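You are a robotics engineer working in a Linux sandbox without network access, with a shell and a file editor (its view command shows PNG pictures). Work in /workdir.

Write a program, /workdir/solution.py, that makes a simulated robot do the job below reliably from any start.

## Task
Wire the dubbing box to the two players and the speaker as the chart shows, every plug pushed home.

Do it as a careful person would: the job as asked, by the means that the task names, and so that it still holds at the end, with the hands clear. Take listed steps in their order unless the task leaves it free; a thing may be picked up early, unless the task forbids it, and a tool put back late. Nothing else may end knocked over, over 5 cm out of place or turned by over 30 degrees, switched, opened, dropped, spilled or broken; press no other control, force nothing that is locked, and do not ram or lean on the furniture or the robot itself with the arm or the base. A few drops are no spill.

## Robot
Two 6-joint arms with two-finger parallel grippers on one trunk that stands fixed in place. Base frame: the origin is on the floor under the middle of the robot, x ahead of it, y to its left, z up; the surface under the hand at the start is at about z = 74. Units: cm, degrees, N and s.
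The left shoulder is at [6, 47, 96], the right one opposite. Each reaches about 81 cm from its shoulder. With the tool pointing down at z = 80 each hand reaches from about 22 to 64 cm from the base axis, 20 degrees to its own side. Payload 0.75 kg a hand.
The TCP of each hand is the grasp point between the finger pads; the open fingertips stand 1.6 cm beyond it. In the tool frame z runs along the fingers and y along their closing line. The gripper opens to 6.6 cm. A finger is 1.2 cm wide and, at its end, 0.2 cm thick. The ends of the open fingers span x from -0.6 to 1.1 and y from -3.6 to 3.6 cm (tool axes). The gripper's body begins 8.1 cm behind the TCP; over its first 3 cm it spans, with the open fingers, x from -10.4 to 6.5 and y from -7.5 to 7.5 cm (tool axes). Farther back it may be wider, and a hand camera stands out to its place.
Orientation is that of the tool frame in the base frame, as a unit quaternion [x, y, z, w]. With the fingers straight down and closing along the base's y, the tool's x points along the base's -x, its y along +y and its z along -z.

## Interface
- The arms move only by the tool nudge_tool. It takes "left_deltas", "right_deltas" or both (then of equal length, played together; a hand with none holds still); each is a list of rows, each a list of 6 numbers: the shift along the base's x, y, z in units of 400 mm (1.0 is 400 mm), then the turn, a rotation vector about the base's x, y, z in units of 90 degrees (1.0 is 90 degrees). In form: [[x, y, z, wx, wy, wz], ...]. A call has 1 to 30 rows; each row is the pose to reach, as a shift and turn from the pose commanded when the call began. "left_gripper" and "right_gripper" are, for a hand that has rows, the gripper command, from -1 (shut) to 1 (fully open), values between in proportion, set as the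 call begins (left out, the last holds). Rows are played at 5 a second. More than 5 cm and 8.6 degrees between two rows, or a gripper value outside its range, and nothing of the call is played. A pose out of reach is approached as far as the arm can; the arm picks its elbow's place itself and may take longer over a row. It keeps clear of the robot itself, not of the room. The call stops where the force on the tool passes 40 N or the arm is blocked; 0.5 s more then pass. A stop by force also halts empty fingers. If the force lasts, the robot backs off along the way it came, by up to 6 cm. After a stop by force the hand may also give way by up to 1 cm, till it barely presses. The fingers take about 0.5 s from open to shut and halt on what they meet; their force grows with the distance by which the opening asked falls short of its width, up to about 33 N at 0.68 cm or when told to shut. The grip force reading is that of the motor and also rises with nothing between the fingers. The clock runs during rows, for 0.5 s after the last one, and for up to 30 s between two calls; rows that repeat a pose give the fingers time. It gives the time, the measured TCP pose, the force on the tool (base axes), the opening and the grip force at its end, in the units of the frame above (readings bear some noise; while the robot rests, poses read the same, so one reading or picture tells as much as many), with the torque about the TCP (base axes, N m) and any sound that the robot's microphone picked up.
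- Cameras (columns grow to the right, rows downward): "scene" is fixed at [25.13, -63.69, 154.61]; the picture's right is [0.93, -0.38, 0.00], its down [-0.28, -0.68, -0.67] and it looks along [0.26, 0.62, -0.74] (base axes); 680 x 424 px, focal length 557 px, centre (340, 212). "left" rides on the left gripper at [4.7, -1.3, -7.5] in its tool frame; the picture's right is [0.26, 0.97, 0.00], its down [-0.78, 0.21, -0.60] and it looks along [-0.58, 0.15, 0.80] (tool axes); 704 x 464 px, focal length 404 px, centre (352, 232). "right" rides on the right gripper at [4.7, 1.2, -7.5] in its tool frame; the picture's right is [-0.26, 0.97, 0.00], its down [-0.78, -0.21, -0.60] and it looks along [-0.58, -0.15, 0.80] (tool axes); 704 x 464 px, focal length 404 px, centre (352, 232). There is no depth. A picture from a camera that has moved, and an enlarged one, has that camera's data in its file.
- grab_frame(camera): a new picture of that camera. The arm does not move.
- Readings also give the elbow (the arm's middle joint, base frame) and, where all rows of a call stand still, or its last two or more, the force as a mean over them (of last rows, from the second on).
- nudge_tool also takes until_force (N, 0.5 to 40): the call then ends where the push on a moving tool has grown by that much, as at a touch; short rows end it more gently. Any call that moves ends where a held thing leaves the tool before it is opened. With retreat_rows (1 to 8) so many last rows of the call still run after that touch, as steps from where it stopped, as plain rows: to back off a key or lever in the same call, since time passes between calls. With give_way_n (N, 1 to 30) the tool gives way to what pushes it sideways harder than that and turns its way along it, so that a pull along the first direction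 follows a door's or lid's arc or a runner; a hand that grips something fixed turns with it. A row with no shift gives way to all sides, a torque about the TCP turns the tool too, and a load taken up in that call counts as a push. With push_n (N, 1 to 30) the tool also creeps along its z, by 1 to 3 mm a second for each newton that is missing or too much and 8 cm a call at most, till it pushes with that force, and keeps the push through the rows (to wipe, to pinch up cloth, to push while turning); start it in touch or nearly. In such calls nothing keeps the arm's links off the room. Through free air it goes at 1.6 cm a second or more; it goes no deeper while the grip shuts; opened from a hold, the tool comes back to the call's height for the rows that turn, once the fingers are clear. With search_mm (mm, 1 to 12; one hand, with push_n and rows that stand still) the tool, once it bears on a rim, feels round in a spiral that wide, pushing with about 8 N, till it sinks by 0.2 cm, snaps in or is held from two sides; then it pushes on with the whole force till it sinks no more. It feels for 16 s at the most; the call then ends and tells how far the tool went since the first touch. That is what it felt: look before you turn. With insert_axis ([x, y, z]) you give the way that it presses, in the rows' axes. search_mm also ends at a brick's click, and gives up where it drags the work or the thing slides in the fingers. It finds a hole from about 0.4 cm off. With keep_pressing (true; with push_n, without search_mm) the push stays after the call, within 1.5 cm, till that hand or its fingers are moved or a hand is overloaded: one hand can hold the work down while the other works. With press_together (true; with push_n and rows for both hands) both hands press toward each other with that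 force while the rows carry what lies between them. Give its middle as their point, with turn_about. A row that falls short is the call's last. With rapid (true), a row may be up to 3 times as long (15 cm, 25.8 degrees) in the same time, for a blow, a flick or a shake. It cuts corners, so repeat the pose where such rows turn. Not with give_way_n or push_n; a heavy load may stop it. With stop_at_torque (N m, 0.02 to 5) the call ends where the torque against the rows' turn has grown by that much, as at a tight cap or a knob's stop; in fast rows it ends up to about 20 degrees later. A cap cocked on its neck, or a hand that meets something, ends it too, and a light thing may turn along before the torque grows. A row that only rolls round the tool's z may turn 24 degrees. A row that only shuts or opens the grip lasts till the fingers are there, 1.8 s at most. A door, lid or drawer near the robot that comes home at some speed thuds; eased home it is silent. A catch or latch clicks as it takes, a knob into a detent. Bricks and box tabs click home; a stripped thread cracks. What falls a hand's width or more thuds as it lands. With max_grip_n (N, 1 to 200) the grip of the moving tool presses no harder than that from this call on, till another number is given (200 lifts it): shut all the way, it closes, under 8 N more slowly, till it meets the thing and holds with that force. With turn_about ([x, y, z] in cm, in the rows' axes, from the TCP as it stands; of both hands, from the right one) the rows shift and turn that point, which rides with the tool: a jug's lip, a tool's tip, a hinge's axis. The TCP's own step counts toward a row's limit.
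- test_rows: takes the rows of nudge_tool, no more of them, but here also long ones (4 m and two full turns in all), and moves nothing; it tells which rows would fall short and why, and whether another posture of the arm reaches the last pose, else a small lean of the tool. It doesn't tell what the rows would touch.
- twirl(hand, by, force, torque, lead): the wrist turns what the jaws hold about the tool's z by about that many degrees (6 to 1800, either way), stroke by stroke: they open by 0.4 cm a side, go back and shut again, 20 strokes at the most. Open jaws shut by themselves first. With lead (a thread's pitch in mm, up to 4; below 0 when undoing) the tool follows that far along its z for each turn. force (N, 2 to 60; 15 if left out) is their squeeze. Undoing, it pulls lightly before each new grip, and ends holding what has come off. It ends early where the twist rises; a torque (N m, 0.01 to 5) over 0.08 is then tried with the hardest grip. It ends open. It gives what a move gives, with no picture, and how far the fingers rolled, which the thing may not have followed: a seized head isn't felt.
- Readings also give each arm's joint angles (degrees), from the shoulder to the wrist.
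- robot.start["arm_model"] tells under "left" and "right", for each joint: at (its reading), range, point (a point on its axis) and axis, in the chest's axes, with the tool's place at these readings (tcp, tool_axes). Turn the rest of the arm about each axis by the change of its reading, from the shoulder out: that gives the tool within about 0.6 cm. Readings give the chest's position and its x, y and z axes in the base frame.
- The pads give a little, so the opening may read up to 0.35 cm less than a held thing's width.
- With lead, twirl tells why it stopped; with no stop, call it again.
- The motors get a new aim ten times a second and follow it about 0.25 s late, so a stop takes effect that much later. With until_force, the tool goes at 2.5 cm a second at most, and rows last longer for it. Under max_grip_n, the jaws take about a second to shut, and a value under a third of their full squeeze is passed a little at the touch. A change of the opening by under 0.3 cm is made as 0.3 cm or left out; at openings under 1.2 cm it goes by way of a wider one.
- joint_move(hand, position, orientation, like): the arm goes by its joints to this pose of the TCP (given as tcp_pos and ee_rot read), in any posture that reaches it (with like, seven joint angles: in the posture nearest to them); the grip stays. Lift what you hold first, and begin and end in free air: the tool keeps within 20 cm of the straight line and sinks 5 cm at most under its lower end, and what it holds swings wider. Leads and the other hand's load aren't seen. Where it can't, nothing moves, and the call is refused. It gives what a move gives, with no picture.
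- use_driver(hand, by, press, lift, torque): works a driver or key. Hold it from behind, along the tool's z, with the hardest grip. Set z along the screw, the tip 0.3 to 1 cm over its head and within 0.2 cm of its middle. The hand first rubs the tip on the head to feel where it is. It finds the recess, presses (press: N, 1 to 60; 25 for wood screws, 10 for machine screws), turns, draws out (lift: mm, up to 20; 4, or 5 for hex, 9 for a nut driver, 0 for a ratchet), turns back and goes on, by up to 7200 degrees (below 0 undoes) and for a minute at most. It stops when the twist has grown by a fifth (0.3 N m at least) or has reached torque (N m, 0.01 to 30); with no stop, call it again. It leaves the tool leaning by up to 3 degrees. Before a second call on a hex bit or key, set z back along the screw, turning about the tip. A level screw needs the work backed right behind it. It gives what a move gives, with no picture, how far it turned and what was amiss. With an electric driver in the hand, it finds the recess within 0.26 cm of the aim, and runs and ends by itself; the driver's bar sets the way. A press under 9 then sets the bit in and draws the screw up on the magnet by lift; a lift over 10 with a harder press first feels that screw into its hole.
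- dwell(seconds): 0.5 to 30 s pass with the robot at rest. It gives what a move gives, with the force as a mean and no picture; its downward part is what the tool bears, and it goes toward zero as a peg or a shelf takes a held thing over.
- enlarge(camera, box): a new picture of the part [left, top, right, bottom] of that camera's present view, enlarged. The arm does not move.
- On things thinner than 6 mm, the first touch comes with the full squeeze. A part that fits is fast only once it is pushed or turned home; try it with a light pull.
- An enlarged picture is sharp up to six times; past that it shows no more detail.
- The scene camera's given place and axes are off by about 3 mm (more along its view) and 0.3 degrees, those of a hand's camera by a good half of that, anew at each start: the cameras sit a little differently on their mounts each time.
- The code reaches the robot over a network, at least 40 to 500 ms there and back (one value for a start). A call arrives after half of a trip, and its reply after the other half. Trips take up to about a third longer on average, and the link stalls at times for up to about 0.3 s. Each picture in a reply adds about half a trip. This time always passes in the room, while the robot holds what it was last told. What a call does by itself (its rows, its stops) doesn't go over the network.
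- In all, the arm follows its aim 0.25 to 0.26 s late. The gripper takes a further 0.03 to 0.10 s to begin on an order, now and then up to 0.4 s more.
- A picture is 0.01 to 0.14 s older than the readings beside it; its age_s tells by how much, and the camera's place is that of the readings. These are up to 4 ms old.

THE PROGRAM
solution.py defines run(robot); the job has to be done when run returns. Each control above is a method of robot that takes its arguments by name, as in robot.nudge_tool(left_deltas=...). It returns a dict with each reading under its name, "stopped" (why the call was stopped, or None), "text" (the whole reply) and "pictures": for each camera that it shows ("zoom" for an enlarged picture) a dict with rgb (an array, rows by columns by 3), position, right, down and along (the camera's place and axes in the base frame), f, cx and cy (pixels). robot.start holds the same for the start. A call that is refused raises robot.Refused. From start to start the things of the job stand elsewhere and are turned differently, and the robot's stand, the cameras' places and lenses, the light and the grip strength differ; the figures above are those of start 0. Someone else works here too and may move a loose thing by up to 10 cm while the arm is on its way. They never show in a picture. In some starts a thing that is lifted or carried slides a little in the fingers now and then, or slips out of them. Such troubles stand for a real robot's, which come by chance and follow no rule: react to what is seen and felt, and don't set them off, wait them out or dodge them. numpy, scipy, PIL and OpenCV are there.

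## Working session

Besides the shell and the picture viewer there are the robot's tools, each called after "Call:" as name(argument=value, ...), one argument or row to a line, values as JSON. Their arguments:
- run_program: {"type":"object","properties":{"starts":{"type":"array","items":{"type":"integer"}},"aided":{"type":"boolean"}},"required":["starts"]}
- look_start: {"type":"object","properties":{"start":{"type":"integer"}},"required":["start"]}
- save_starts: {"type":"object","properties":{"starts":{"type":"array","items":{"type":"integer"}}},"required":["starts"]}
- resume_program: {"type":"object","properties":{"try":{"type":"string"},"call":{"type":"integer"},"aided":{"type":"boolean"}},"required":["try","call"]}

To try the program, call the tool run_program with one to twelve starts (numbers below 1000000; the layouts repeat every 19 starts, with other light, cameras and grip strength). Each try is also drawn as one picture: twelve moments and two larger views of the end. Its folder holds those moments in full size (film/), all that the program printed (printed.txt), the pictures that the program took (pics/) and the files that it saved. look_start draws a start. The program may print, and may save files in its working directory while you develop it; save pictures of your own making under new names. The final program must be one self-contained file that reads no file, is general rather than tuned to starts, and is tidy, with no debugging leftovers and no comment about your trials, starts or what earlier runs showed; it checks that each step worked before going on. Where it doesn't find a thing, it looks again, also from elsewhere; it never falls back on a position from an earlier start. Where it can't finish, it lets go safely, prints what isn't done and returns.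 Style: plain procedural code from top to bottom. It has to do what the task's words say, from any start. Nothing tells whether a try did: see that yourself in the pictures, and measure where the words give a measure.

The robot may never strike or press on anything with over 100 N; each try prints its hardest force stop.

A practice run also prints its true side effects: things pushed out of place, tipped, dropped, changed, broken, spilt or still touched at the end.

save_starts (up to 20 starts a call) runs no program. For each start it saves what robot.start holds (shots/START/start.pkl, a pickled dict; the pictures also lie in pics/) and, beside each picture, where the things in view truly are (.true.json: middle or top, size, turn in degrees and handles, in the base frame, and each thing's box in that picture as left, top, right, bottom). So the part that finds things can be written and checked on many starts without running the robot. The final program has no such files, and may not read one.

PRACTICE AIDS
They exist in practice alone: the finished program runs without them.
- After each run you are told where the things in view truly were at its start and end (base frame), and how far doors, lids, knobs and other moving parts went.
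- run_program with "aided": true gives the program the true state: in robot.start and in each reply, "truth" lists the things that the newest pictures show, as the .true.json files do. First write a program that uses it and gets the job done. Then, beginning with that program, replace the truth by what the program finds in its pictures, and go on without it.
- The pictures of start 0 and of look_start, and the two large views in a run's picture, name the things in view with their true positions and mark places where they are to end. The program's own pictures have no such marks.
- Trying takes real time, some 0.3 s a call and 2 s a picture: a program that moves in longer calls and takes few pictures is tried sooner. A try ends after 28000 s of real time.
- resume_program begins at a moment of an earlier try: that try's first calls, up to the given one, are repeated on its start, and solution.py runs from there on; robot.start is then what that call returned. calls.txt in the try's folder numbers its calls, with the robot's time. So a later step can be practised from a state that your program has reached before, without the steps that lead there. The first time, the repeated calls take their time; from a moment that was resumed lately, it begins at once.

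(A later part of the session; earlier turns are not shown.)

View /workdir/view/m.png

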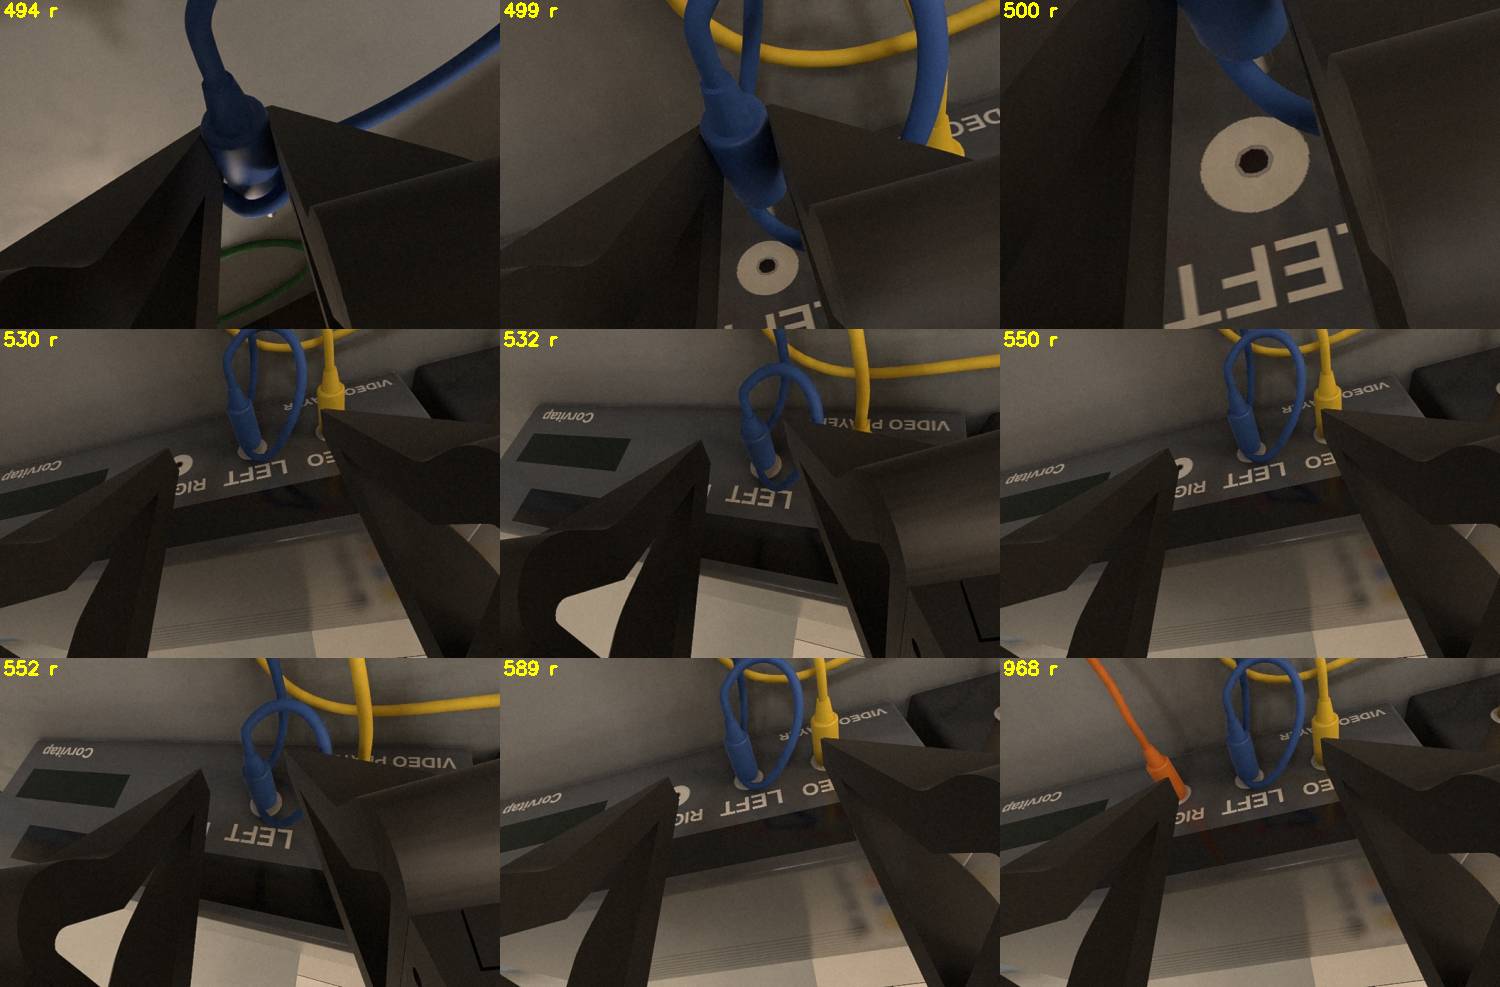

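```bash
cd /workdir && cat src/p5_c_handling.py
```

```text
# ---------------------------------------------------------------- taking and laying down

HIGHEST_LIFT, HIGHEST_HOIST = 56.0, 70.0    # above the table, of a lead held by a plug and by its cord
SNAG = 7            # N; a rise of the pull that tells of a caught cord
LIGHT_GRIP = 6      # N; a lead that catches on something slips out of this grip before it can drag a unit along


def cords_near(cell, plug):
    """How far along its body a plug is taken with the least cord in the fingers' way, and whether a cord crosses its pin."""
    view = plug["sights"][0][0]
    mask, places = lead_mask(cell, view), np.array([-0.4, -0.65, -0.1, -0.9])
    taken = np.array([clutter(view, mask, plug["middle"] + s * plug["axis"], plug["axis"], 0.85).mean() for s in places])
    at_pin = sum(clutter(view, mask, plug["middle"] + s * plug["axis"], plug["axis"], 0.7) for s in (BODY_FRONT, PIN_TIP - 0.3))
    D("  clutter", taken, "pin", at_pin)  #DBG
    return places[np.argmin(taken + 0.2 * np.abs(places - places[0]))], at_pin.min() > 0.2


def close_on(arm, p, axes):
    """Lower the open fingers to a pose and shut them. False if they don't get there."""
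    above = p + 1.4 * unit(UP - axes[2, 1] * axes[:, 1])
    for _ in range(3):
        if not move(arm, (above, axes), opening=PICK_OPENING):
            return False
        aside = abs((tool_pose(arm)[0] - p) @ axes[:, 1])
        if aside < 0.2:
            break
    if aside > 0.6 or not move(arm, (p, axes), step=0.4, load=np.zeros(6)):
        return False
    D("  down", (tool_pose(arm)[0] - p) @ axes, (tool_pose(arm)[0] - p)[2], arm["force"])  #DBG
    if arm["force"][2] > 20:
        ease_off(arm)
    return -1.0 < (tool_pose(arm)[0] - p)[2] < 0.75 and grip(arm, 0)


def pick_up(cell, arm, plug, lean, backwards, roll):
    """Take a lying plug by its body and lift it."""
    along, crossed = cords_near(cell, plug)
    held = dict(ideal_hold(lean, backwards, along), colour=plug["colour"])
    p, axes = holding_pose(held, plug["middle"], plug["axis"], roll)
    if not travel(cell, arm, p + 1.3 * (UP - axes[:, 2]), axes, 3.0):
        return False
    view = look(arm)
    sight = (view, colour_signal(view, plug["colour"])[0])
    again = fit_lying(cell, plug["sights"] + [sight], plug["colour"], plug["middle"], plug["axis"])
    D("  pick refit", again["middle"] - plug["middle"], "h", again["middle"][2] - cell["table"], "pitch", again["axis"][2], again["match"], plug["match"])  #DBG
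    if again["match"] < 0.62 * plug["match"]:
        return False
    p, axes = above_table(cell, *holding_pose(held, again["middle"] - 0.1 * UP, again["axis"], roll), -0.3 - 0.5 * abs(roll))
    if not close_on(arm, p, axes) or not 0.95 < arm["opening"] < 1.4:
        D("  bad grip", arm["opening"])  #DBG
        let_go(arm)
        return False
    arm["held"] = dict(held, middle=held["middle"] - max((tool_pose(arm)[0] - p)[2], 0) * UP @ axes)
    lifted = lift_clear(cell, arm, plug)
    if lifted and crossed:
        tip_down(cell, arm)
    return lifted


def lift_clear(cell, arm, plug):
    """Lift the plug just taken. If another cord comes up with it, put it back and have it towed out from there."""
    p, axes = tool_pose(arm)
    for lift in (2 * (UP - axes[:, 2]), 4 * UP):
        view = shift_tool(arm, lift, step=1.0) and measure_held(arm)
        if not view or tries(cell, plug["middle"]) > 2 or not caught_cord(cell, view, arm["held"]):
            return bool(view)
    D("  CAUGHT")  #DBG
    move(arm, (p + 1.2 * UP, axes), step=1.0, load=np.zeros(6))
    let_go(arm)
    if tries(cell, plug["middle"]) == 0:
        cell["tried"].append(plug["middle"])
    return False


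def tip_down(cell, arm):
    """Point the held plug downward for a cord to slide off its pin; left there, it would keep the plug from going home."""
    p, axes = tool_pose(arm)
    across, inward = unit(np.cross(UP, axes @ arm["held"]["axis"])), unit((arm["shoulder"] - p) * [1, 1, 0])
    ways, points = np.array(list(product((70, 50), range(-120, 121, 30), (0, 6, 12, 18), (5, 10)))), hand_points(PICK_OPENING)
    for pitch, swing, back, lift in ways[np.argsort(np.abs(ways) @ [-1 / 8, 1 / 30, 1 / 6, 1 / 20], kind="stable")]:
        pose = p + lift * UP + back * inward, about(2, np.radians(swing)) @ turn_matrix(np.radians(pitch) * across) @ axes
        if slack(cell, arm["held"]["colour"], pose[0]) > 5 and awkwardness(cell, arm, *pose, points, 1.0) < 3:
            go_round(cell, arm, *pose, None, max_grip_n=LIGHT_GRIP)
            D("  tipped", pitch, swing, back, lift, tool_pose(arm)[0] - pose[0])  #DBG
            look(arm)  #DBG
            return


def let_go(arm):
    """Open the fingers a little and draw them back."""
    arm["held"] = None
    for _ in range(3):
        if arm["opening"] < PICK_OPENING - 0.4:
            grip(arm, PICK_OPENING, max_grip_n=200)
    return shift_tool(arm, 1.2 * UP - 2.8 * tool_pose(arm)[1][:, 2], step=1.0)


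def carry(cell, arm, p, axes):
    """Lift the held plug till its lead hangs clear of the others. Come down to a pose so that the cord is laid out behind."""
    colour = arm["held"]["colour"]
    over = p - min(0.3 * CORD_LENGTH[colour], 15) * unit(axes @ arm["held"]["axis"] * [1, 1, 0])
    over[0] = max(over[0] - max(12 - clearance(cell, over), 0), min(p[0], PLATFORM_FRONT + 16))
    out = (over - arm["shoulder"]) * [1, 1, 0]
    over -= unit(out) * max(np.linalg.norm(out) - max(np.linalg.norm((p - arm["shoulder"])[:2]), 48), 0)
    tops = np.array([tool_pose(arm)[0], over])
    tops[0, 0] = max(tops[0, 0], middle_line(cell))
    cell["last seen"][colour][-1] = over
    for top in tops:
        top[2] = cell["table"] + min(CORD_LENGTH[colour] + 11, HIGHEST_LIFT) / (1 + cell["slips"] % 3)
        while slack(cell, colour, top) < 6 + 0.15 * CORD_LENGTH[colour] and top[2] > cell["table"] + CRUISE_HEIGHT:
            top[2] -= 1
    D("  carry", tops[0].round(), tops[1].round(), p.round())  #DBG
    arrived = go_round(cell, arm, p, axes, 0, tops, max_grip_n=LIGHT_GRIP)
    grip(arm, 0, max_grip_n=200)
    return arrived and arm["opening"] > 0.15


def lay_down(cell, arm, plan):
    """Lay the held plug on the table: at a handy place, or failing that, where it lay."""
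    plug = plan["plug"]
    back = holding_pose(arm["held"], plug["middle"], plug["axis"], plan["grasp"][2])
    for pose in (plan_laying(cell, arm, plan), back):
        if pose and arm["opening"] > 0.15 and carry(cell, arm, pose[0] + 3 * UP, pose[1]):
            move(arm, above_table(cell, *pose, 0.3), step=0.8, load=np.zeros(6))
            return True
    return False


def plan_pinch(cell, view, cord, pull=np.zeros(3)):
    """At which of these points a cord is best pinched for a pull, with which arm and in what pose. None if at none."""
    mask, least, best = lead_mask(cell, view), np.inf, None
    for k in range(2, len(cord) - 1):
        axis = unit(cord[k - 1] - cord[k + 1])
        cost = 0.15 * k + 10 * clutter(view, mask, cord[k], axis, 0.6).mean() + 3 * tries(cell, cord[k])
        for arm, lean, backwards in product(cell["arms"].values(), np.radians([0, 20, -20]), (False, True)):
            if cost < least:
                held = ideal_hold(lean, backwards, 0.0)
                taking, roll = best_roll(cell, arm, held, cord[k] + 0.3 * UP, axis, (0, 6, -6), 80)
                taking += cost + abs(lean) + 0.5 * arm["parked"]
                p, axes = holding_pose(held, cord[k] + 0.3 * UP, axis, roll)
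                if taking < least and pull.any():
                    taking += awkwardness(cell, arm, *towing_pose(arm, p, axes, pull + 3 * UP), hand_points(PICK_OPENING))
                if taking < least:
                    least, best = taking, (k, arm, p, axes)
    D("  tow", len(cord), least, best and best[0])  #DBG
    return best


def towing_pose(arm, p, axes, shift):
    return forward(arm, raised(arm, inverse(arm, p, axes), p + shift))


def plan_pull(cell, plug, behind, arm, p, axes):
    """The best shift of a tool that holds a cord so far behind its plug. It never stretches the cord from its plugged end."""
    colour, hidden, points = plug["colour"], "hidden" in plug, hand_points(PICK_OPENING)
    spot, pulls = p + axes @ GRIP_POINT, []
    tail = min(slack(cell, colour, spot), CORD_LENGTH[colour]) if hidden else behind - SLEEVE_END
    for length, heading in product(range(9, 42, 4), np.radians(range(0, 360, 10))):
        pull = length * level(heading)
        towards, spare = spot + pull - plug["middle"], slack(cell, colour, spot + pull) - tail
        drawn = np.linalg.norm(towards) - tail
        after = plug["middle"] + max(drawn, 0) * unit(towards)
        cost = 0.3 * max(abs(after[0] - middle_line(cell)) - 4, 0) + 0.1 * max(12 - abs(after[1]), abs(after[1]) - 35, 0)
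        cost += 0.5 * max(7 - drawn, 0) + max(3 - spare, 0) + 0.08 * length
        if hidden:      # a hanging end slides back unless the cord is laid out well away from the edge
            cost += 0.3 * max(middle_line(cell) + 4 - (spot + pull)[0], 0) + 0.25 * min(spare, 30)
        if spare > 0 and clearance(cell, spot + pull) > 6:
            pulls.append((cost, pull))
    best = (np.inf, None)
    for cost, pull in sorted(pulls, key=lambda option: option[0]):
        if cost < best[0]:
            poses = [towing_pose(arm, p, axes, shift) for shift in (0.4 * pull + 2 * UP, pull)]
            cost += max(awkwardness(cell, arm, *pose, points) for pose in poses) + np.linalg.norm(poses[1][0] - p - pull)
            best = (cost, pull) if cost < best[0] else best
    D("  pull", best[0], spot, best[1])  #DBG
    return best[1]


def plan_hoist(cell, plug, arm, p, axes):
    """The place, within a cord's reach from its plugged end, from which most of its hanging end comes up on the table."""
    colour, points = plug["colour"], hand_points(PICK_OPENING)
    tail = min(slack(cell, colour, p), CORD_LENGTH[colour])
    shifts = np.array(list(product(range(0, 34, 3), range(-36, 37, 6), np.arange(10, HIGHEST_HOIST, 3))))
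    tops = shifts + [middle_line(cell), p[1], cell["table"]]
    drawn = np.linalg.norm((tops - plug["middle"]) * [1, 0.5, 1], axis=1)
    for top in tops[np.argsort(np.abs(min(tail, HIGHEST_LIFT) + 8 - drawn) + np.abs(shifts) @ [0.2, 0.1, 0])]:
        if slack(cell, colour, top) > tail + 2:
            pose = towing_pose(arm, p, axes, top - p)
            if np.linalg.norm(pose[0] - top) < 1.5 and awkwardness(cell, arm, *pose, points, 3.0) < np.inf:
                D("  hoist to", top, "tail", tail, "drawn", np.linalg.norm((top - plug["middle"]) * [1, 0.5, 1]))  #DBG
                return top
    return None


def take_cord(cell, arm, p, axes):
    """Pinch a cord and lift it a little, in a light grip. One that stands off the table is felt for higher up."""
    cell["tried"].append(p + axes @ GRIP_POINT)
    if not travel(cell, arm, p + 2.5 * UP, axes, PICK_OPENING):
        return False
    p, axes = above_table(cell, p - UP, axes, -0.3)
    if close_on(arm, p, axes):
        for _ in range(4):
            if arm["opening"] < 0.1:
                grip(arm, PICK_OPENING)
                shift_tool(arm, 0.6 * UP, step=0.3)
                grip(arm, 0)
        D("  cord grip", tool_pose(arm)[0] - p, arm["opening"], arm["force"])  #DBG
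        if 0.1 <= arm["opening"] < 0.55 and move(arm, (p + 2 * UP, axes), step=1.2, max_grip_n=LIGHT_GRIP):
            return True
    let_go(arm)
    return False


def drag_cord(cell, arm, pull):
    """Draw the pinched cord over the table, as far as it doesn't snag."""
    p, axes = tool_pose(arm)
    shifts = np.linspace(2 * unit(pull), pull + UP, int(np.linalg.norm(pull) / 9.5) + 2)
    first, *stages = (towing_pose(arm, p, axes, shift) for shift in shifts)
    move(arm, first, step=1.2)
    cell["snags"] += not all(move(arm, stage, until_force=SNAG + 2 * min(cell["snags"], 3)) for stage in stages)
    D("  towed", arm["opening"], tool_pose(arm)[0] - p)  #DBG
    look(arm)  #DBG


def hoist_cord(cell, arm, *places):
    """Take the pinched cord through the air, to one place after another."""
    p, axes = tool_pose(arm)
    for place in places:
        go_round(cell, arm, *towing_pose(arm, p, axes, place - p), None)
        D("  at", tool_pose(arm)[0], arm["opening"])  #DBG
        arm["robot"].grab_frame(camera="scene")  #DBG


def tow(cell, plug):
    """Draw a plug that can't be taken as it lies into the open, by its cord."""
    for view, cord in along_cord(cell, plug):
        pinch = plan_pinch(cell, view, cord)
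        pull = pinch and plan_pull(cell, plug, *pinch)
        if pull is not None:
            _, arm, p, axes = pinch
            top = plan_hoist(cell, plug, arm, p, axes) if "hidden" in plug else None
            if not take_cord(cell, arm, p, axes):
                return False
            if top is None:
                drag_cord(cell, arm, pull)
            else:
                hoist_cord(cell, arm, top, p + pull + 2 * UP)
            cell["last seen"][plug["colour"]].append(plug["middle"] + 0.5 * pull)
            return let_go(arm)
    return False


def haul_in(cell, colour, mirages=()):
    """Draw in a lead whose loose end is out of sight or out of reach. False if its cord can't be had anywhere."""
    return any(tow(cell, end) for end in hidden_ends(cell, colour, mirages))


def unweave(cell, colour, others):
    """Lift a lead out by its bight if it crosses all these others. Caught up with them, it could slide off the table."""
    cell["tried"] = []
    for _ in range(3):
        plugs = find_plugs(cell, colour, 1, [])
        traces = list(along_cord(cell, plugs[0])) if plugs else []
        D(" WEAVE", [[int(cords_cross(cell, view, colour, other)) for view, _ in traces] for other in others], [len(cord) for _, cord in traces])  #DBG
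        if not all(any(cords_cross(cell, view, colour, other) for view, _ in traces) for other in others):
            return
        cord = traces[-1][1]
        bight = np.argmax(np.linalg.norm(cord - cord[0], axis=1))
        y, outward = cord[bight, 1], np.sign(cord[bight, 1] - cord[0, 1])
        over, end = (np.array([middle_line(cell), np.clip(y + way * outward, -52, 30), cell["table"]]) for way in (-15, 31))
        view = look_down(cell, cord[bight])
        pinch = view and plan_pinch(cell, view, cord[max(bight - 3, 0):bight + 4], end - cord[bight])
        D("  bight", cord[bight], over, end, pinch and pinch[1]["hand"])  #DBG
        if pinch and take_cord(cell, *pinch[1:]):
            hoist_cord(cell, pinch[1], over + 30 * UP, over + HIGHEST_HOIST * UP, end + 4 * UP)
            let_go(pinch[1])
            cell["last seen"][colour] = [end - [0, 32 * outward, 0]]
            return
```

```bash
cd /workdir && sed -n '1,/^def find_standing/p' src/p4_plugs.py
```

```text
# ---------------------------------------------------------------- seeing plugs

COLOURS = {"red": (3.5, 0.65), "orange": (24, 0.74), "yellow": (47, 0.67), "green": (127, 0.42), "blue": (221, 0.59),
           "white": (40, 0.03)}     # hue and saturation
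LEAD_SHINE = 1.4    # how much brighter than the table a lead's strongest channel is
WARMTH = 6.0        # how much the white lead's cream tint counts, beside its brightness, against the grey table

# A plug along its axis, from its middle (cm): sleeve, body, pin.
SLEEVE_END, BODY_REAR, BODY_FRONT, PIN_TIP = -2.5, -1.5, 1.1, 2.5
BODY_RADIUS, CORD_RADIUS = 0.65, 0.2


def white_balance(views):
    """A camera's colour cast, taken from the grey surfaces that it has seen."""
    pixels = np.concatenate([view["rgb"][:200:4, ::4].reshape(-1, 3) for view in views]).astype(np.float32)
    pixels = pixels[(pixels.min(1) > np.maximum(40, 0.7 * pixels.max(1))) & (pixels.max(1) < 250)]
    return np.median(pixels / pixels.mean(1, keepdims=True), 0)


def colour_signal(view, colour):
    """How much of a lead's colour each pixel holds, and the pixel's brightness."""
    pure = cv2.cvtColor(np.float32([[[*COLOURS[colour], 1]]]), cv2.COLOR_HSV2RGB)[0, 0]
    rgb, burnt = view["rgb"] / view["arm"]["cast"], (view["rgb"] > 250) & (pure > 0.8)
    if burnt.any():     # overexposed channels are made up from the others, as if the pixel showed this lead
        brightest = LEAD_SHINE * np.percentile(rgb[::8, ::8].min(2), 85)
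        value = np.minimum(rgb / pure, np.where(pure > 0.8, np.inf, brightest).astype(np.float32)).max(2, keepdims=True)
        rgb = np.where(burnt, value * pure, rgb)
    rgb = cv2.GaussianBlur(rgb, (0, 0), 0.9)
    grey = rgb.mean(2)
    if colour == "white":
        red, green, blue = np.moveaxis(np.log(rgb + 6), 2, 0)
        pale = np.clip((0.32 - red + blue) / 0.12, 0, 1) * np.clip(2 - np.abs(green - 0.7 * red - 0.3 * blue) / 0.06, 0, 1)
        return grey * pale * np.exp(WARMTH * np.minimum(red - blue, 0.15)), grey
    tint = pure / pure.mean() - 1
    amount = rgb @ (tint / (tint @ tint))
    stray = np.abs(rgb @ (np.cross(tint, unit(np.ones(3))) / (tint @ tint)).astype(np.float32))
    allowed = (0.6 if colour in ("green", "blue") else 0.18) * np.abs(amount) + 2
    return np.maximum(amount, 0) * np.clip(2.5 - 2 * stray / allowed, 0, 1), grey


def table_points(cell, view, pixels, height=0.0):
    """Where the pixels' rays come down to that height above the table."""
    rays = np.concatenate([(pixels - view["centre"]) / view["f"], np.ones(pixels.shape[:-1] + (1,))], -1) @ view["axes"].T
    return view["at"] + rays * (cell["table"] + height - view["at"][2]) / np.minimum(rays[..., 2:], -0.01)


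def in_sight(cell, view, points):
    """Which points of the table a picture shows, with no unit, finger or part of the robot's platform in the way."""
    p, axes = view["tool"]
    pixels, rays = project(view, points), points - view["at"]
    upward = rays / np.minimum(rays[..., 2:], -0.01)
    seen = np.all((pixels > -1) & (pixels < view["arm"]["size"]), -1) & (clearance(cell, points) > 0)
    seen &= np.all((points[..., :2] - table_corner(cell)) * [1, -1] > -2, -1)
    seen &= (points + upward * (PLATFORM_TOP - points[..., 2:]))[..., 0] > PLATFORM_FRONT - 0.5
    for height in (1.5, 3.5, 6, 9):
        seen &= room_from_units(cell, points + height * upward) > 0
    eye, rays = (view["at"] - p) @ axes, rays @ axes
    for z in np.linspace(-4, 1.8, 14):
        low, high, thickness = (np.interp(z, FINGERS[::-1, 0], sizes) for sizes in FINGERS[::-1, 1:].T)
        x, y, _ = np.moveaxis(eye + rays * (z - eye[2]) / np.maximum(rays[..., 2:], 0.01), -1, 0)
        seen &= outside(low - x, x - high, np.abs(np.abs(y) - (view["opening"] + thickness) / 2) - thickness / 2) > 0.15
    return seen


def colour_share(cell, view, colour):
    """From 0 to 1, how surely each pixel shows a lead. White is what stands out from the table round it."""
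    signal, grey = colour_signal(view, colour)
    if colour != "white":
        return np.clip((signal / (grey + 6) - 0.3) / 0.35, 0, 1)
    step = int(np.clip(0.6 * view["f"] / (view["at"][2] - cell["table"]), 8, 24))
    pixels = np.moveaxis(np.mgrid[step // 2:grey.shape[0]:step, step // 2:grey.shape[1]:step][::-1], 0, -1)
    values = sample(signal, pixels)
    bare = in_sight(cell, view, table_points(cell, view, pixels)) & (values > 0.5 * sample(grey, pixels))
    around = np.lib.stride_tricks.sliding_window_view(np.pad(np.where(bare, values, 999), 5, constant_values=999), (11, 11))
    around = np.sort(around.reshape(bare.shape + (-1,)), -1)
    ground = np.take_along_axis(around, np.sum(around < 999, -1, keepdims=True) // 2, -1)[..., 0]
    return np.clip((signal / (cv2.resize(ground, grey.shape[::-1]) + 2) - 1.15) / 0.2, 0, 1)


def half_widths(share):
    """How many pixels deep each pixel lies within a patch of colour."""
    return cv2.distanceTransform(cv2.medianBlur((share > 0.5).astype(np.uint8), 3), cv2.DIST_L2, 5)


def plug_outline(middle, axis, eye):
    """Points on a plug's outline as seen from the eye, with tangents, outward directions and which are in sight."""
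    ahead = (eye - middle) @ axis
    near = eye - middle - ahead * axis
    height = max(np.linalg.norm(near), 1.0)
    near = unit(near)
    side = np.cross(axis, near)
    rows = []
    for sign in (1, -1):
        rows += [(s, BODY_RADIUS, sign * np.arccos(BODY_RADIUS / height), 0, 0) for s in np.linspace(-1.3, 0.85, 12)]
        graze = np.arccos(np.clip((0.42 + 0.15 * (ahead - BODY_REAR)) / height, -0.9, 0.9))
        rows += [(s, 0.42 + 0.15 * (s - BODY_REAR), sign * graze, 0.15, 0) for s in np.linspace(-2.42, -1.7, 5)]
        rows += [(BODY_FRONT, 0.6, sign * (a if ahead < BODY_FRONT else np.pi - a), 0, 1)
                 for a in np.linspace(0.1, 1.1, 6)]
        rows += [(-1.46, 0.62, sign * (a if ahead > BODY_REAR else np.pi - a), 0, -1) for a in (0.9, 1.05, 1.2)]
    s, radius, angle, slope, end = np.array(rows).T[..., None]
    spoke = np.cos(angle) * near + np.sin(angle) * side
    tangents = np.where(end == 0, axis + slope * spoke, np.cross(axis, spoke))
    hidden = (slope > 0) & (s > BODY_REAR - 0.1 - 0.5 * abs(ahead - BODY_REAR) / height)
    return middle + s * axis + radius * spoke, tangents, np.where(end == 0, spoke, end * axis), ~hidden[:, 0]


def outline_edges(view, signal, colour, middle, axis, reach):
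    """Search up to reach cm across the expected outline for the plug's true edge."""
    points, tangents, outward, usable = plug_outline(middle, axis, view["at"])
    pixels = project(view, points)
    normals = unit((project(view, points + 0.01 * tangents) - pixels) @ [[0, 1], [-1, 0]] + 1e-12)
    normals *= np.sign(np.sum(normals * (project(view, points + 0.01 * outward) - pixels), 1, keepdims=True) + 1e-12)
    scale = view["f"] / max((middle - view["at"]) @ view["axes"][:, 2], 1.0)
    half = max(1.5, 0.035 * scale)
    steps = np.arange(-np.ceil(2 * reach * scale) - 2, np.ceil(2 * reach * scale) + 3) / 2
    inside, outside = (sample(signal, pixels[:, None] + (steps + d)[:, None] * normals[:, None]) for d in (-half, half))
    fall = (inside - outside) / (np.percentile(inside, 80, axis=1, keepdims=True) + 6)
    strength = fall if colour == "white" else fall * np.clip(1.4 - outside / (inside + 1e-3), 0, 1)
    best = np.argmax(strength * (1 - 0.3 * (steps / steps[-1]) ** 2), 1)
    peak = fall[np.arange(len(best)), best]
    weight = np.maximum(fall - 0.5 * peak[:, None], 0) * (np.abs(steps - steps[best, None]) < 2 * half) + 1e-9
    found = pixels + (weight @ steps / weight.sum(1))[:, None] * normals
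    usable &= np.all((pixels > 4) & (pixels < np.array(signal.shape[::-1]) - 5), 1)
    if colour == "white" and view.get("light collar"):
        usable &= (points - middle) @ axis < BODY_FRONT - 0.7
    if view["opening"] < 1.7:
        x, y, z = ((points - view["tool"][0]) @ view["tool"][1]).T
        covered = (x < 1.0) & ((x > -0.55) | (y * view["arm"]["eye"][1] > 0))
        usable &= ~(covered & (np.abs(y) > view["opening"] / 2 - 0.15) & (z < 3.5))
    return found, normals, usable, peak > (0.12 if colour == "white" else 0.2), scale


def fit_plug(sights, colour, middle, axis, prior, reaches=(0.3, 0.2, 0.12, 0.08)):
    """Fit a plug's pose to its outline in (view, signal) pairs; prior(middle, axis) gives further misfits."""
    for reach in reaches:
        edges = [outline_edges(view, signal, colour, middle, axis, reach) for view, signal in sights]
        across = np.linalg.svd(axis[None])[2][1:]

        def misfit(x):
            moved, turned = middle + x[:3], unit(axis + x[3:] @ across)
            parts = []
            for (view, _), (found, normals, usable, strong, scale) in zip(sights, edges):
                off = np.sum((project(view, plug_outline(moved, turned, view["at"])[0]) - found) * normals, 1)
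                parts.append(off[usable & strong] / (0.5 + 0.012 * scale))
            return np.concatenate(parts), np.asarray(prior(moved, turned), float)

        x = np.zeros(5)
        off, belief = misfit(x)
        start = np.r_[off, belief]
        slopes = np.array([np.concatenate(misfit(1e-4 * e)) - start for e in np.eye(5)]).T / 1e-4
        for width in (8, 4, 2.5, 2, 2):
            now = start + slopes @ x
            weight = np.r_[1 / (1 + (now[:len(off)] / width) ** 2) ** 2, np.ones(len(belief))]
            firmness = (slopes.T * weight) @ slopes + np.diag([4, 4, 4, 10, 10])
            x = -np.linalg.solve(firmness, (slopes.T * weight) @ start)
        off = misfit(x)[0]
        middle, axis = middle + x[:3], unit(axis + x[3:] @ across)
    in_sight = sum(e[2].sum() for e in edges)
    return {"colour": colour, "middle": middle, "axis": axis, "sights": sights,
            "match": np.sum(np.abs(off) < 2.2) / max(in_sight, 25)}


def best_fit(sights, colour, prior, guesses):
    """Fit a plug from one guessed (middle, axis) after another till it fits well."""
    best = {"match": -1}
    for middle, axis in guesses:
        if best["match"] < 0.9:
            plug = fit_plug(sights, colour, middle, axis, prior, (0.4, 0.3, 0.2, 0.12, 0.08, 0.06))
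            best = plug if plug["match"] > best["match"] + 0.02 else best
    return best


def plug_likeness(view, share, middles, axes):
    """Up to 1, how much the lead's colour lies in the shape of a plug, for each of these poses."""
    sight = unit(view["at"] - middles)
    side = unit(np.cross(axes, sight))
    slant = np.abs(np.sum(axes * sight, -1))
    rim = BODY_RADIUS * slant / np.sqrt(1.01 - slant**2)
    marks = [(s, t, 0, 1.0) for s in (-1.25, -0.55, 0.15, 0.85) for t in (-0.45, 0, 0.45)]
    marks += [(-1.9, 0, 0, 1.5), (-2.35, 0, 0, 1.5), (-2.9, 0, 0, 1.5)]
    marks += [(s, t, 0, -0.8) for s in (-1.25, -0.55, 0.15, 0.85) for t in (-0.9, 0.9)]
    marks += [(1.35, t, 1, -1.5) for t in (-0.4, 0.4)] + [(-1.95, t, -0.6, -1.5) for t in (-0.58, 0.58)]
    marks += [(1.35, 0, 1, -0.7), (2.9, 0, 0, -1.0)]
    s, t, extra, weight = np.array(marks).T
    points = middles[:, None] + (s + extra * rim[:, None])[..., None] * axes[:, None] + t[:, None] * side[:, None]
    return (sample(share - 0.5, project(view, points)) + 0.5) @ weight / weight[weight > 0].sum()


def reversed_plug(middle, axis):
    """The pose of a plug that has its body in the same place but points the other way."""
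    return middle + (BODY_FRONT + BODY_REAR) * axis, -axis


def fit_lying(cell, sights, colour, middle, axis):
    """Fit a plug that lies flat on the table or, where that fits badly, one that is propped up."""
    height = cell["table"] + BODY_RADIUS
    flat = fit_plug(sights, colour, middle, axis, lambda m, a: [(m[2] - height) / 0.2, a[2] / 0.06])
    if flat["match"] > 0.85:
        return flat
    propped = fit_plug(sights, colour, flat["middle"], flat["axis"], lambda m, a: [m[2] - height - 0.5, a[2] / 0.3])
    return propped if propped["match"] > flat["match"] + 0.1 and propped["middle"][2] > height else flat


def find_lying(cell, view, colour):
    """The plugs of one colour that lie on the table, or hang low over it, in a picture; the surest first."""
    share, sights = colour_share(cell, view, colour), [(view, colour_signal(view, colour)[0])]
    thick = half_widths(share)
    rows, columns = np.nonzero((thick > 2) & (thick >= cv2.dilate(thick, np.ones((5, 5)))))
    spots = table_points(cell, view, np.stack([columns, rows], 1), BODY_RADIUS)
    radius = thick[rows, columns] * ((spots - view["at"]) @ view["axes"][:, 2]) / view["f"]
    likely = (radius > 0.34) & (radius < 1.4) & (unit(spots - view["at"])[:, 2] < -0.55) & in_sight(cell, view, spots)
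    grid = np.meshgrid(np.radians(np.arange(0, 360, 10)), np.linspace(-1, 1.25, 10), [-0.25, 0, 0.25])
    headings, along, aside = (g.ravel() for g in grid)
    shifts = (about(2, headings) @ np.stack([along, aside, 0 * along], 1)[..., None])[..., 0]
    tried, guesses = [], []
    for spot in spots[likely][np.argsort(np.abs(radius[likely] - BODY_RADIUS))]:
        if len(tried) < 60 and all(np.linalg.norm(spot - other) > 0.7 for other in tried):
            tried.append(spot)
            for lift in (0, 1.5, 3):
                middles = spot + lift * (view["at"] - spot) / (view["at"] - spot)[2] + shifts
                scores = plug_likeness(view, share, middles, level(headings)) - 0.025 * lift
                best = np.argmax(scores)
                guesses.append((scores[best], spot + shifts[best], middles[best], level(headings[best])))
    plugs, tried = [], []
    for score, spot, middle, axis in sorted(guesses, key=lambda guess: -guess[0]):
        if score > 0.45 and len(tried) < 8 and all(np.linalg.norm(spot - other) > 1.1 for other in tried):
            tried.append(spot)
            fits = [fit_lying(cell, sights, colour, *pose) for pose in ((middle, axis), reversed_plug(middle, axis))]
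            for fit in fits:
                fit["sureness"] = (fit["match"] + plug_likeness(view, share, fit["middle"][None], fit["axis"][None])[0]) / 2
            plug = max(fits, key=lambda fit: fit["sureness"])
            if plug["sureness"] > 0.6 and all(np.linalg.norm(plug["middle"] - p["middle"]) > 1.1 for p in plugs):
                plugs.append(plug)
    return sorted(plugs, key=lambda plug: -plug["sureness"])


def lead_mask(cell, view):
    """Where a picture shows any of the leads."""
    return np.max([colour_share(cell, view, colour) for colour in COLOURS], 0)


def clutter(view, mask, spot, axis, near):
    """How much of a fingertip's room is taken by leads, on each side of a spot."""
    along, aside = np.meshgrid(np.linspace(-0.5, 0.5, 7), np.outer([1, -1], near + np.linspace(0, 0.5, 4)))
    points = spot + along[..., None] * axis + aside[..., None] * unit(np.cross(axis, view["at"] - spot))
    return sample(mask, project(view, points)).reshape(2, -1).mean(1)


def cords_cross(cell, view, colour, other):
    """Whether a picture shows the leads of two colours touching."""
    return np.sum(cv2.dilate(colour_share(cell, view, colour), np.ones((7, 7))) * colour_share(cell, view, other) > 0.7) > 8


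def trace_cord(cell, view, colour, start, heading):
    """Points along a cord, a centimetre apart, from a start on it as far as the picture shows it."""
    share = cv2.GaussianBlur(colour_share(cell, view, colour), (0, 0), 1.5)
    kinks, bends = (g.ravel() for g in np.meshgrid(np.linspace(-0.45, 0.45, 19), np.linspace(-0.35, 0.35, 11)))
    turns = kinks[:, None] + bends[:, None] * np.arange(14) / 4
    points = [table_points(cell, view, project(view, start), CORD_RADIUS + 0.1)]
    while len(points) < 45:
        arcs = points[-1] + np.cumsum(level(heading + turns), 1) / 4
        scores = sample(share, project(view, arcs)).mean(1) - 0.3 * np.abs(kinks) - 0.3 * np.abs(bends)
        best = np.argmax(scores)
        if scores[best] < 0.25:
            break
        points.append(arcs[best, 3])
        heading += turns[best, 3]
    return np.array(points)


def seated_middle(cell, k):
    return cell["sockets"][k] - BODY_FRONT * socket_axes(cell, k)[:, 0]


def find_standing(cell, view, k, colour, asides=(0, 0.5, -0.5)):
```

```bash
cd /workdir; grep -n "port 1" runs/055_start285/dbg.txt | cut -c1-200 | head -30; cat dev/ld.py; cat src/dbg.py; ls runs | sed 's/_.*//' | uniq -c | tail -30; df -h /workdir | tail -1
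```

```text
5:[57 92s]  PLAN red right direct port 1 [25. 0. 0.] 1.96
16:[73 119s]  PLAN red right direct port 1 [25. 0. 0.] 3.08
27:[93 152s]  PLAN red right direct port 1 [25. 0. 0.] 5.25
38:[109 178s]  PLAN red right direct port 1 [25. 0. 0.] 17.84
46:[125 209s]  PLAN red right direct port 1 [25. 0. 0.] 2.22
54:[138 233s]   collar port 1 [-0.08 0.02 0.04] 0.72 roll 25.0 cost 1.44 [47. 67. 46. -5. 32. 57.]
73:[160 262s]   inspect port 1 False empty [5] gap 0.2 match 1.0 rim 0.99 [-0.03 0.06 -0.05] [1. 0.02 0.01]
87:[181 294s]   inspect port 1 True empty [6] gap 0.18 match 1.0 rim 0.98 [-0. 0.22 -0.04] [1. -0.01 -0.01]
99:[196 314s]   inspect port 1 False empty [6] gap 0.13 match 1.0 rim 0.98 [0.05 0.17 -0.06] [1. 0.01 -0.01]
112:[212 334s]   inspect port 1 False empty [6] gap 0.1 match 1.0 rim 0.98 [0.05 0.19 -0.04] [1. 0. -0.02]
554:[796 1263s] ROUND ['red lead in port 1']
558:[805 1276s]   inspect port 1 False empty [] gap 0.1 match 1.0 rim 0.99 [0.12 0.13 -0.04] [1. 0.01 -0.02]
571:[822 1299s]   inspect port 1 False empty [] gap 0.1 match 1.0 rim 0.98 [0.09 0.13 -0.03] [1. 0.01 -0.02]
584:[838 1319s]   inspect port 1 False empty [] gap 0.1 match 1.0 rim 0.98 [0.12 0.18 -0.05] [1. -0.01 -0.01]
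593:[855 1342s] ROUND ['red lead in port 1']
597:[864 1355s]   inspect port 1 False empty [] gap 0.13 match 1.0 rim 0.98 [0.06 0.17 -0.03] [1. -0.01 -0.02]
606:[881 1378s] ROUND ['red lead in port 1']
610:[890 1391s]   inspect port 1 False empty [] gap 0.1 match 1.0 rim 0.98 [0.04 0.16 -0.01] [1. -0.01 -0.01]
619:[907 1414s] ROUND ['red lead in port 1']
623:[916 1427s]   inspect port 1 False empty [] gap 0.1 match 1.0 rim 0.98 [0.07 0.17 -0.04] [1. -0.01 -0.01]
632:[933 1450s] ROUND ['red lead in port 1']
636:[942 1462s]   inspect port 1 False empty [] gap 0.1 match 1.0 rim 0.98 [0.08 0.16 -0.04] [1. -0.01 -0.02]
645:[959 1485s] ROUND ['red lead in port 1']
649:[968 1498s]   inspect port 1 False empty [] gap 0.1 match 1.0 rim 0.98 [0.09 0.15 -0.02] [1. -0.01 -0.02]
658:[986 1524s] END ['red lead in port 1'] cpu 46.55
from sol import *
from mont import mont
import glob
class Rb: pass
def load(run,cellname=None):
    d=glob.glob('/workdir/runs/'+run)[0]
    st,log=pickle.load(open(d+'/log.pkl','rb'))
    cs=sorted(glob.glob(d+'/cell_*.pkl'),key=lambda f:int(f.split('_')[-1][:-4]))
    cell=pickle.load(open('/workdir/runs/'+cellname if cellname else cs[-1],'rb')); V={}; [a.setdefault('heard',set()) for a in cell['arms'].values()]
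    for n,name,kw,e in log:
        if name=='keep': continue
        if 'left_tcp_pos' in e or 'right_tcp_pos' in e:
            for a in cell['arms'].values():
                if a['hand']+'_tcp_pos' in e: take_readings(a,e)
        if e['pictures'] and kw['camera']!='scene':
            p=dict(list(e['pictures'].values())[0]); jpg=p['rgb']
            v=make_view(cell['arms'][kw['camera']],p); v['jpg']=jpg; v['truth']=e.get('truth'); v['n']=n; V[n]=Lazy(v); del V[n]['rgb']
    return cell,V,log
class Lazy(dict):
    def __missing__(s,k):
        if k=='rgb': return np.ascontiguousarray(cv2.imdecode(s['jpg'],1)[:,:,::-1])
        raise KeyError(k)

import pickle, time, traceback
np.set_printoptions(precision=2, suppress=True, linewidth=220)
_S = {"n": 0, "log": [], "f": None, "truth": None, "clock": 0}
def D(*a):
    a = [round(float(x), 2) if isinstance(x, (float, np.floating)) else x for x in a]
    import re
    t = " ".join(str(x) for x in a).replace("array(", "").replace("]),", "]")
    t = t[:5] + re.sub(r"\s+", " ", t[5:]).replace("[ ", "[").replace(" ]", "]").replace(" ,", ",")
    print("[%d %.0fs]" % (_S["n"], _S["clock"]), t, file=_S["f"], flush=True)
class _Proxy:
    def __init__(s, robot): s._r = robot; s.start = robot.start; s.Refused = robot.Refused
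    def __getattr__(s, name):
        def call(**kw):
            r = getattr(s._r, name)(**kw)
            _S["n"] += 1; _S["truth"] = r.get("truth"); _S["clock"] = r.get("clock", _S["clock"])
            e = {k: v for k, v in r.items() if k != "pictures"}
            e["pictures"] = {c: dict(p, rgb=cv2.imencode(".jpg", np.ascontiguousarray(p["rgb"][:, :, ::-1]), [1, 96, cv2.IMWRITE_JPEG_SAMPLING_FACTOR, cv2.IMWRITE_JPEG_SAMPLING_FACTOR_444])[1]) for c, p in r["pictures"].items()}
            _S["log"].append((_S["n"], name, kw, e))
            return r
        return call
def KEEP(name, value): _S["log"].append((_S["n"], "keep", name, pickle.loads(pickle.dumps(value))))
def logged(fn):
    def wrapped(robot):
        _S["f"] = open("dbg.txt", "w"); _S["truth"] = robot.start.get("truth")
        try: fn(_Proxy(robot))
        except Exception:
            D(traceback.format_exc()); raise
        finally: pickle.dump((robot.start, _S["log"]), open("log.pkl", "wb"))
    return wrapped
def SAVE(cell, name=None):
    robots = [a.pop("robot") for a in cell["arms"].values()]
    for v in cell["views"]: v.pop("rgb", None)
    pickle.dump(cell, open("cell_%s.pkl" % (name or _S["n"]), "wb"))
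    for a, r in zip(cell["arms"].values(), robots): a["robot"] = r
def LOAD(robot, path):
    cell = pickle.load(open("/workdir/runs/" + path, "rb")); r = robot.dwell(seconds=0.5)
    for a in cell["arms"].values(): a["robot"] = robot; a["heard"] = set(); take_readings(a, r); a.setdefault("aim", a["read"])
    return cell
def TRUE(colour): return [t["centre"] for t in (_S["truth"] or []) if t["name"] == colour + " plug"] or ""
def START(): 
    import os; return int(os.getcwd().split("start")[-1].split("_")[0])

def _guard(fn):
    def g(cell, *a):
        try: return fn(cell, *a)
        except Exception:
            print(traceback.format_exc(), file=_S["f"], flush=True)
            for arm in cell["arms"].values():
                if arm["held"]: let_go(arm)
    return g
wire_lead = _guard(wire_lead)
press_home = _guard(press_home)
      8 022
      5 023
     12 024
     10 025
      9 026
     12 027
     12 028
     10 029
     12 030
      2 031
      1 032
      4 033
      6 034
      6 035
      6 036
      6 037
     12 039
     12 040
      1 042
      1 043
      1 044
     12 045
      1 048
      1 049
      4 050
      4 051
      5 052
      1 053
      1 054
     12 055
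/dev/vda        252G  9.7G   72G  12% /
```

```bash
cd /workdir && sed -n 54,125p runs/055_start285/dbg.txt | grep -v hover | cut -c1-170
```

```text
[138 233s]   collar port 1 [-0.08 0.02 0.04] 0.72 roll 25.0 cost 1.44 [47. 67. 46. -5. 32. 57.]
[143 240s]     trim [0. 0.] [-0. 0.11]
[144 241s]     enter 0 [0.03 0.02 0.02] [-10.56 -12.32 2.5]
[145 243s]     enter 1 [0.05 0.03 -0.02] [-17.12 -15.79 6.9]
[146 244s]     enter 3 [0.08 0.03 -0.04] [-16.24 -13.98 7.4]
[147 246s]     enter 6 [0.51 -0.04 -0.01] [-2.94 3.87 2.5]
[148 247s]     enter 6 [0.66 -0.02 -0.02] [-17.15 -13. 3.4]
[149 248s]     push 5.0 [0.02 -0.01 -0.01] [-9.75 -4.81 4.5] 1.15 [0. 0.] [-0. -0. 0.]
[150 250s]     push 8.0 [0.04 -0.04 0.] [-13.24 -5.25 3.] 1.15 [0.07 0.08] [-1. 0. 0.]
[151 251s]     push 11.0 [0.08 -0.08 0.] [-13.94 -5.46 2.5] 1.15 [0.38 0.04] [-1. -0. 1.]
[152 252s]     push 14.0 [0.24 -0.06 0.] [-23.44 -13.87 2.3] 1.15 [1. 0.02] [-1. -0. 1.]
[153 253s]     push 17.0 [0.32 -0.06 -0.02] [-27.94 -14.12 4.] 1.15 [1.45 0.01] [-2. -0. 2.]
[154 255s]     push 20.0 [0.51 -0.07 -0.01] [-31.02 -15.95 2.2] 1.15 [1.96 0.17] [-2. -1. 2.]
[156 257s]   HOME right red 3 0 False [1.19 0.06 0.04]
[160 262s]   inspect port 1 False empty [5] gap 0.2 match 1.0 rim 0.99 [-0.03 0.06 -0.05] [1. 0.02 0.01]
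[161 266s]    off [0.31 0.43 2.04]
[163 272s]    off [-0.6 0.75 -2.04]
[165 273s]   above 0.3 1.0 0.99 -15.0 12.55
[168 278s]   down [0.11 0.16 0.18] -0.24 [-8. 9.5 2.5]
[169 279s]   sleeve l [0.12 0.11 0.16] 0.48 0.3
[170 280s]     push 9.0 [0.02 -0.04 -0.01] [-18.63 10.04 2.2] 0.48 [0. 0.] [0. -0. -0.]
[171 282s]     push 12.0 [0.02 -0.04 -0.01] [-23.21 12.07 3.4] 0.48 [0.33 0.09] [1. -0. -0.]
[172 283s]     push 15.0 [0.02 -0.04 -0.01] [-18.38 2.83 4.2] 0.48 [0.69 0.21] [1. -0. -1.]
[173 284s]     push 18.0 [0.03 -0.04 -0.02] [-25.85 6.29 4.] 0.48 [0.97 0.33] [1. -0. -1.]
[174 286s]    !! left ['heard: snap'] [52.07 1.48 78.58]
[174 286s]     push 21.0 [0.1 -0.01 -0.01] [-27.05 6.6 2.8] 0.48 [1.31 0.46] [1. -1. -2.]
[175 287s]     push 21.0 [0.15 0.01 -0.01] [-31.03 9.73 3.5] 0.48 [1.42 0.54] [2. -1. -2.]
[177 289s]   pressed True 0.48
[181 294s]   inspect port 1 True empty [6] gap 0.18 match 1.0 rim 0.98 [-0. 0.22 -0.04] [1. -0.01 -0.01]
[183 296s]   above 0.15 1.0 0.99 -15.0 11.55
[185 300s]   down [0.16 0.01 0.2] -0.24 [-7. 7.1 2.9]
[186 301s]   sleeve l [0.13 -0.02 0.2] 0.48 0.15
[187 302s]     push 9.0 [0.01 -0.07 -0.05] [-22.2 13.04 4.7] 0.48 [0. 0.] [0. 0. -1.]
[188 304s]     push 12.0 [0.01 -0.09 -0.06] [-23.12 10.41 3.8] 0.46 [0.57 0.37] [0. -0. -1.]
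[189 305s]     push 15.0 [0.02 -0.09 -0.05] [-27.98 12.36 4.8] 0.46 [1.31 0.81] [1. -0. -2.]
[190 306s]     push 18.0 [0.06 -0.12 -0.07] [-32.9 12.82 3.6] 0.48 [2.06 1.25] [1. -0. -3.]
[191 307s]    !! left ['stopped in row 3 (left hand): the force on the tool passed its limit at 40 N (the readings are from after the stop); the commanded pose is now the
[191 307s]    !! limp [7.57 0.09 -1.29 3.13 -1.7 -1.01] [-1. 2.3 1.4] stopped in row 3 (left hand): the force on the tool passed its limit at 40 N (the readings are from 
[191 307s]     push 21.0 [0.06 -0.1 -0.05] [-1.07 2.27 1.4] 0.48 [2.99 1.78] [2. -1. -4.]
[192 308s]   pressed False 0.48
[196 314s]   inspect port 1 False empty [6] gap 0.13 match 1.0 rim 0.98 [0.05 0.17 -0.06] [1. 0.01 -0.01]
[198 316s]   above 0.1 1.0 0.99 -15.0 11.55
[200 319s]   down [0.05 0.14 0.03] -0.08 [-7.9 9.4 4.]
[201 320s]   sleeve l [0.05 -0.07 -0.01] 0.48 0.1
[202 322s]     push 9.0 [0.02 -0.01 -0.01] [-20.56 11.52 3.1] 0.48 [0. 0.] [0. 0. -0.]
[203 323s]     push 12.0 [0.01 -0.01 -0.03] [-23.77 12.07 3.] 0.48 [0.05 0.09] [1. 0. -1.]
[204 324s]     push 15.0 [0.02 0.01 -0.04] [-24.75 10.96 2.7] 0.48 [0.12 0.34] [1. 0. -1.]
[205 325s]     push 18.0 [0.03 -0. -0.03] [-30.19 13.48 2.2] 0.48 [0.03 0.68] [1. 0. -2.]
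[206 327s]     push 21.0 [0.07 -0.03 -0.01] [-34.99 13.52 3.2] 0.48 [0.06 0.88] [2. 0. -2.]
[207 328s]    !! left ['stopped in row 3 (left hand): the force on the tool passed its limit at 40 N (the readings are from after the stop); the commanded pose is now the
[207 328s]    !! limp [7.74 0.19 -1.81 3.22 -1.52 -0.02] [-1. 1.6 1.1] stopped in row 3 (left hand): the force on the tool passed its limit at 40 N (the readings are from
[207 328s]     push 24.0 [0.05 -0.03 -0.] [-1.02 1.59 1.1] 0.51 [0.27 0.94] [2. -0. -3.]
[208 329s]   pressed False 0.51
[212 334s]   inspect port 1 False empty [6] gap 0.1 match 1.0 rim 0.98 [0.05 0.19 -0.04] [1. 0. -0.02]
[214 336s]   above 0.08 1.0 0.99 -15.0 11.55
[216 340s]   down [0.07 0.03 0.04] -0.07 [-7.4 9.8 2.2]
[217 341s]   sleeve l [0.09 -0.02 0.07] 0.48 0.08
[218 342s]     push 9.0 [0.01 -0.07 -0.09] [-21.11 13.16 5.9] 0.48 [0. 0.] [0. 0. -0.]
[219 343s]     push 12.0 [-0. -0.09 -0.1] [-19.11 6.69 3.8] 0.48 [0.59 0.73] [1. -0. -1.]
[220 345s]     push 15.0 [0.01 -0.09 -0.09] [-23.53 7.82 3.] 0.48 [1.34 1.56] [1. -0. -1.]
[221 346s]     push 18.0 [0.01 -0.1 -0.1] [-28.04 8.55 2.3] 0.48 [2.02 2.32] [1. -0. -2.]
[222 348s]    !! left ['stopped in row 3 (left hand): the arm was blocked; the commanded pose is now the measured one'] [52.15 1.41 78.62]
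[222 348s]    !! limp [7.57 -0.03 -1.52 3.28 -1.53 -0.46] [-0.8 1.2 0.7] stopped in row 3 (left hand): the arm was blocked; the commanded pose is now the measured one
[222 348s]     push 21.0 [0.01 -0.08 -0.05] [-0.82 1.19 0.7] 0.48 [2.78 3.08] [2. -0. -3.]
[223 349s]   pressed False 0.48
[227 354s]  found red 1 [([41.8, 5.9, 74.3] 76, 1.0), ([38.5, -1.9, 74.3] -132, 0.66)] 
[229 359s]   close 0.0 [([41.58, 5.81, 74.55] 76, 0.99)] 
```

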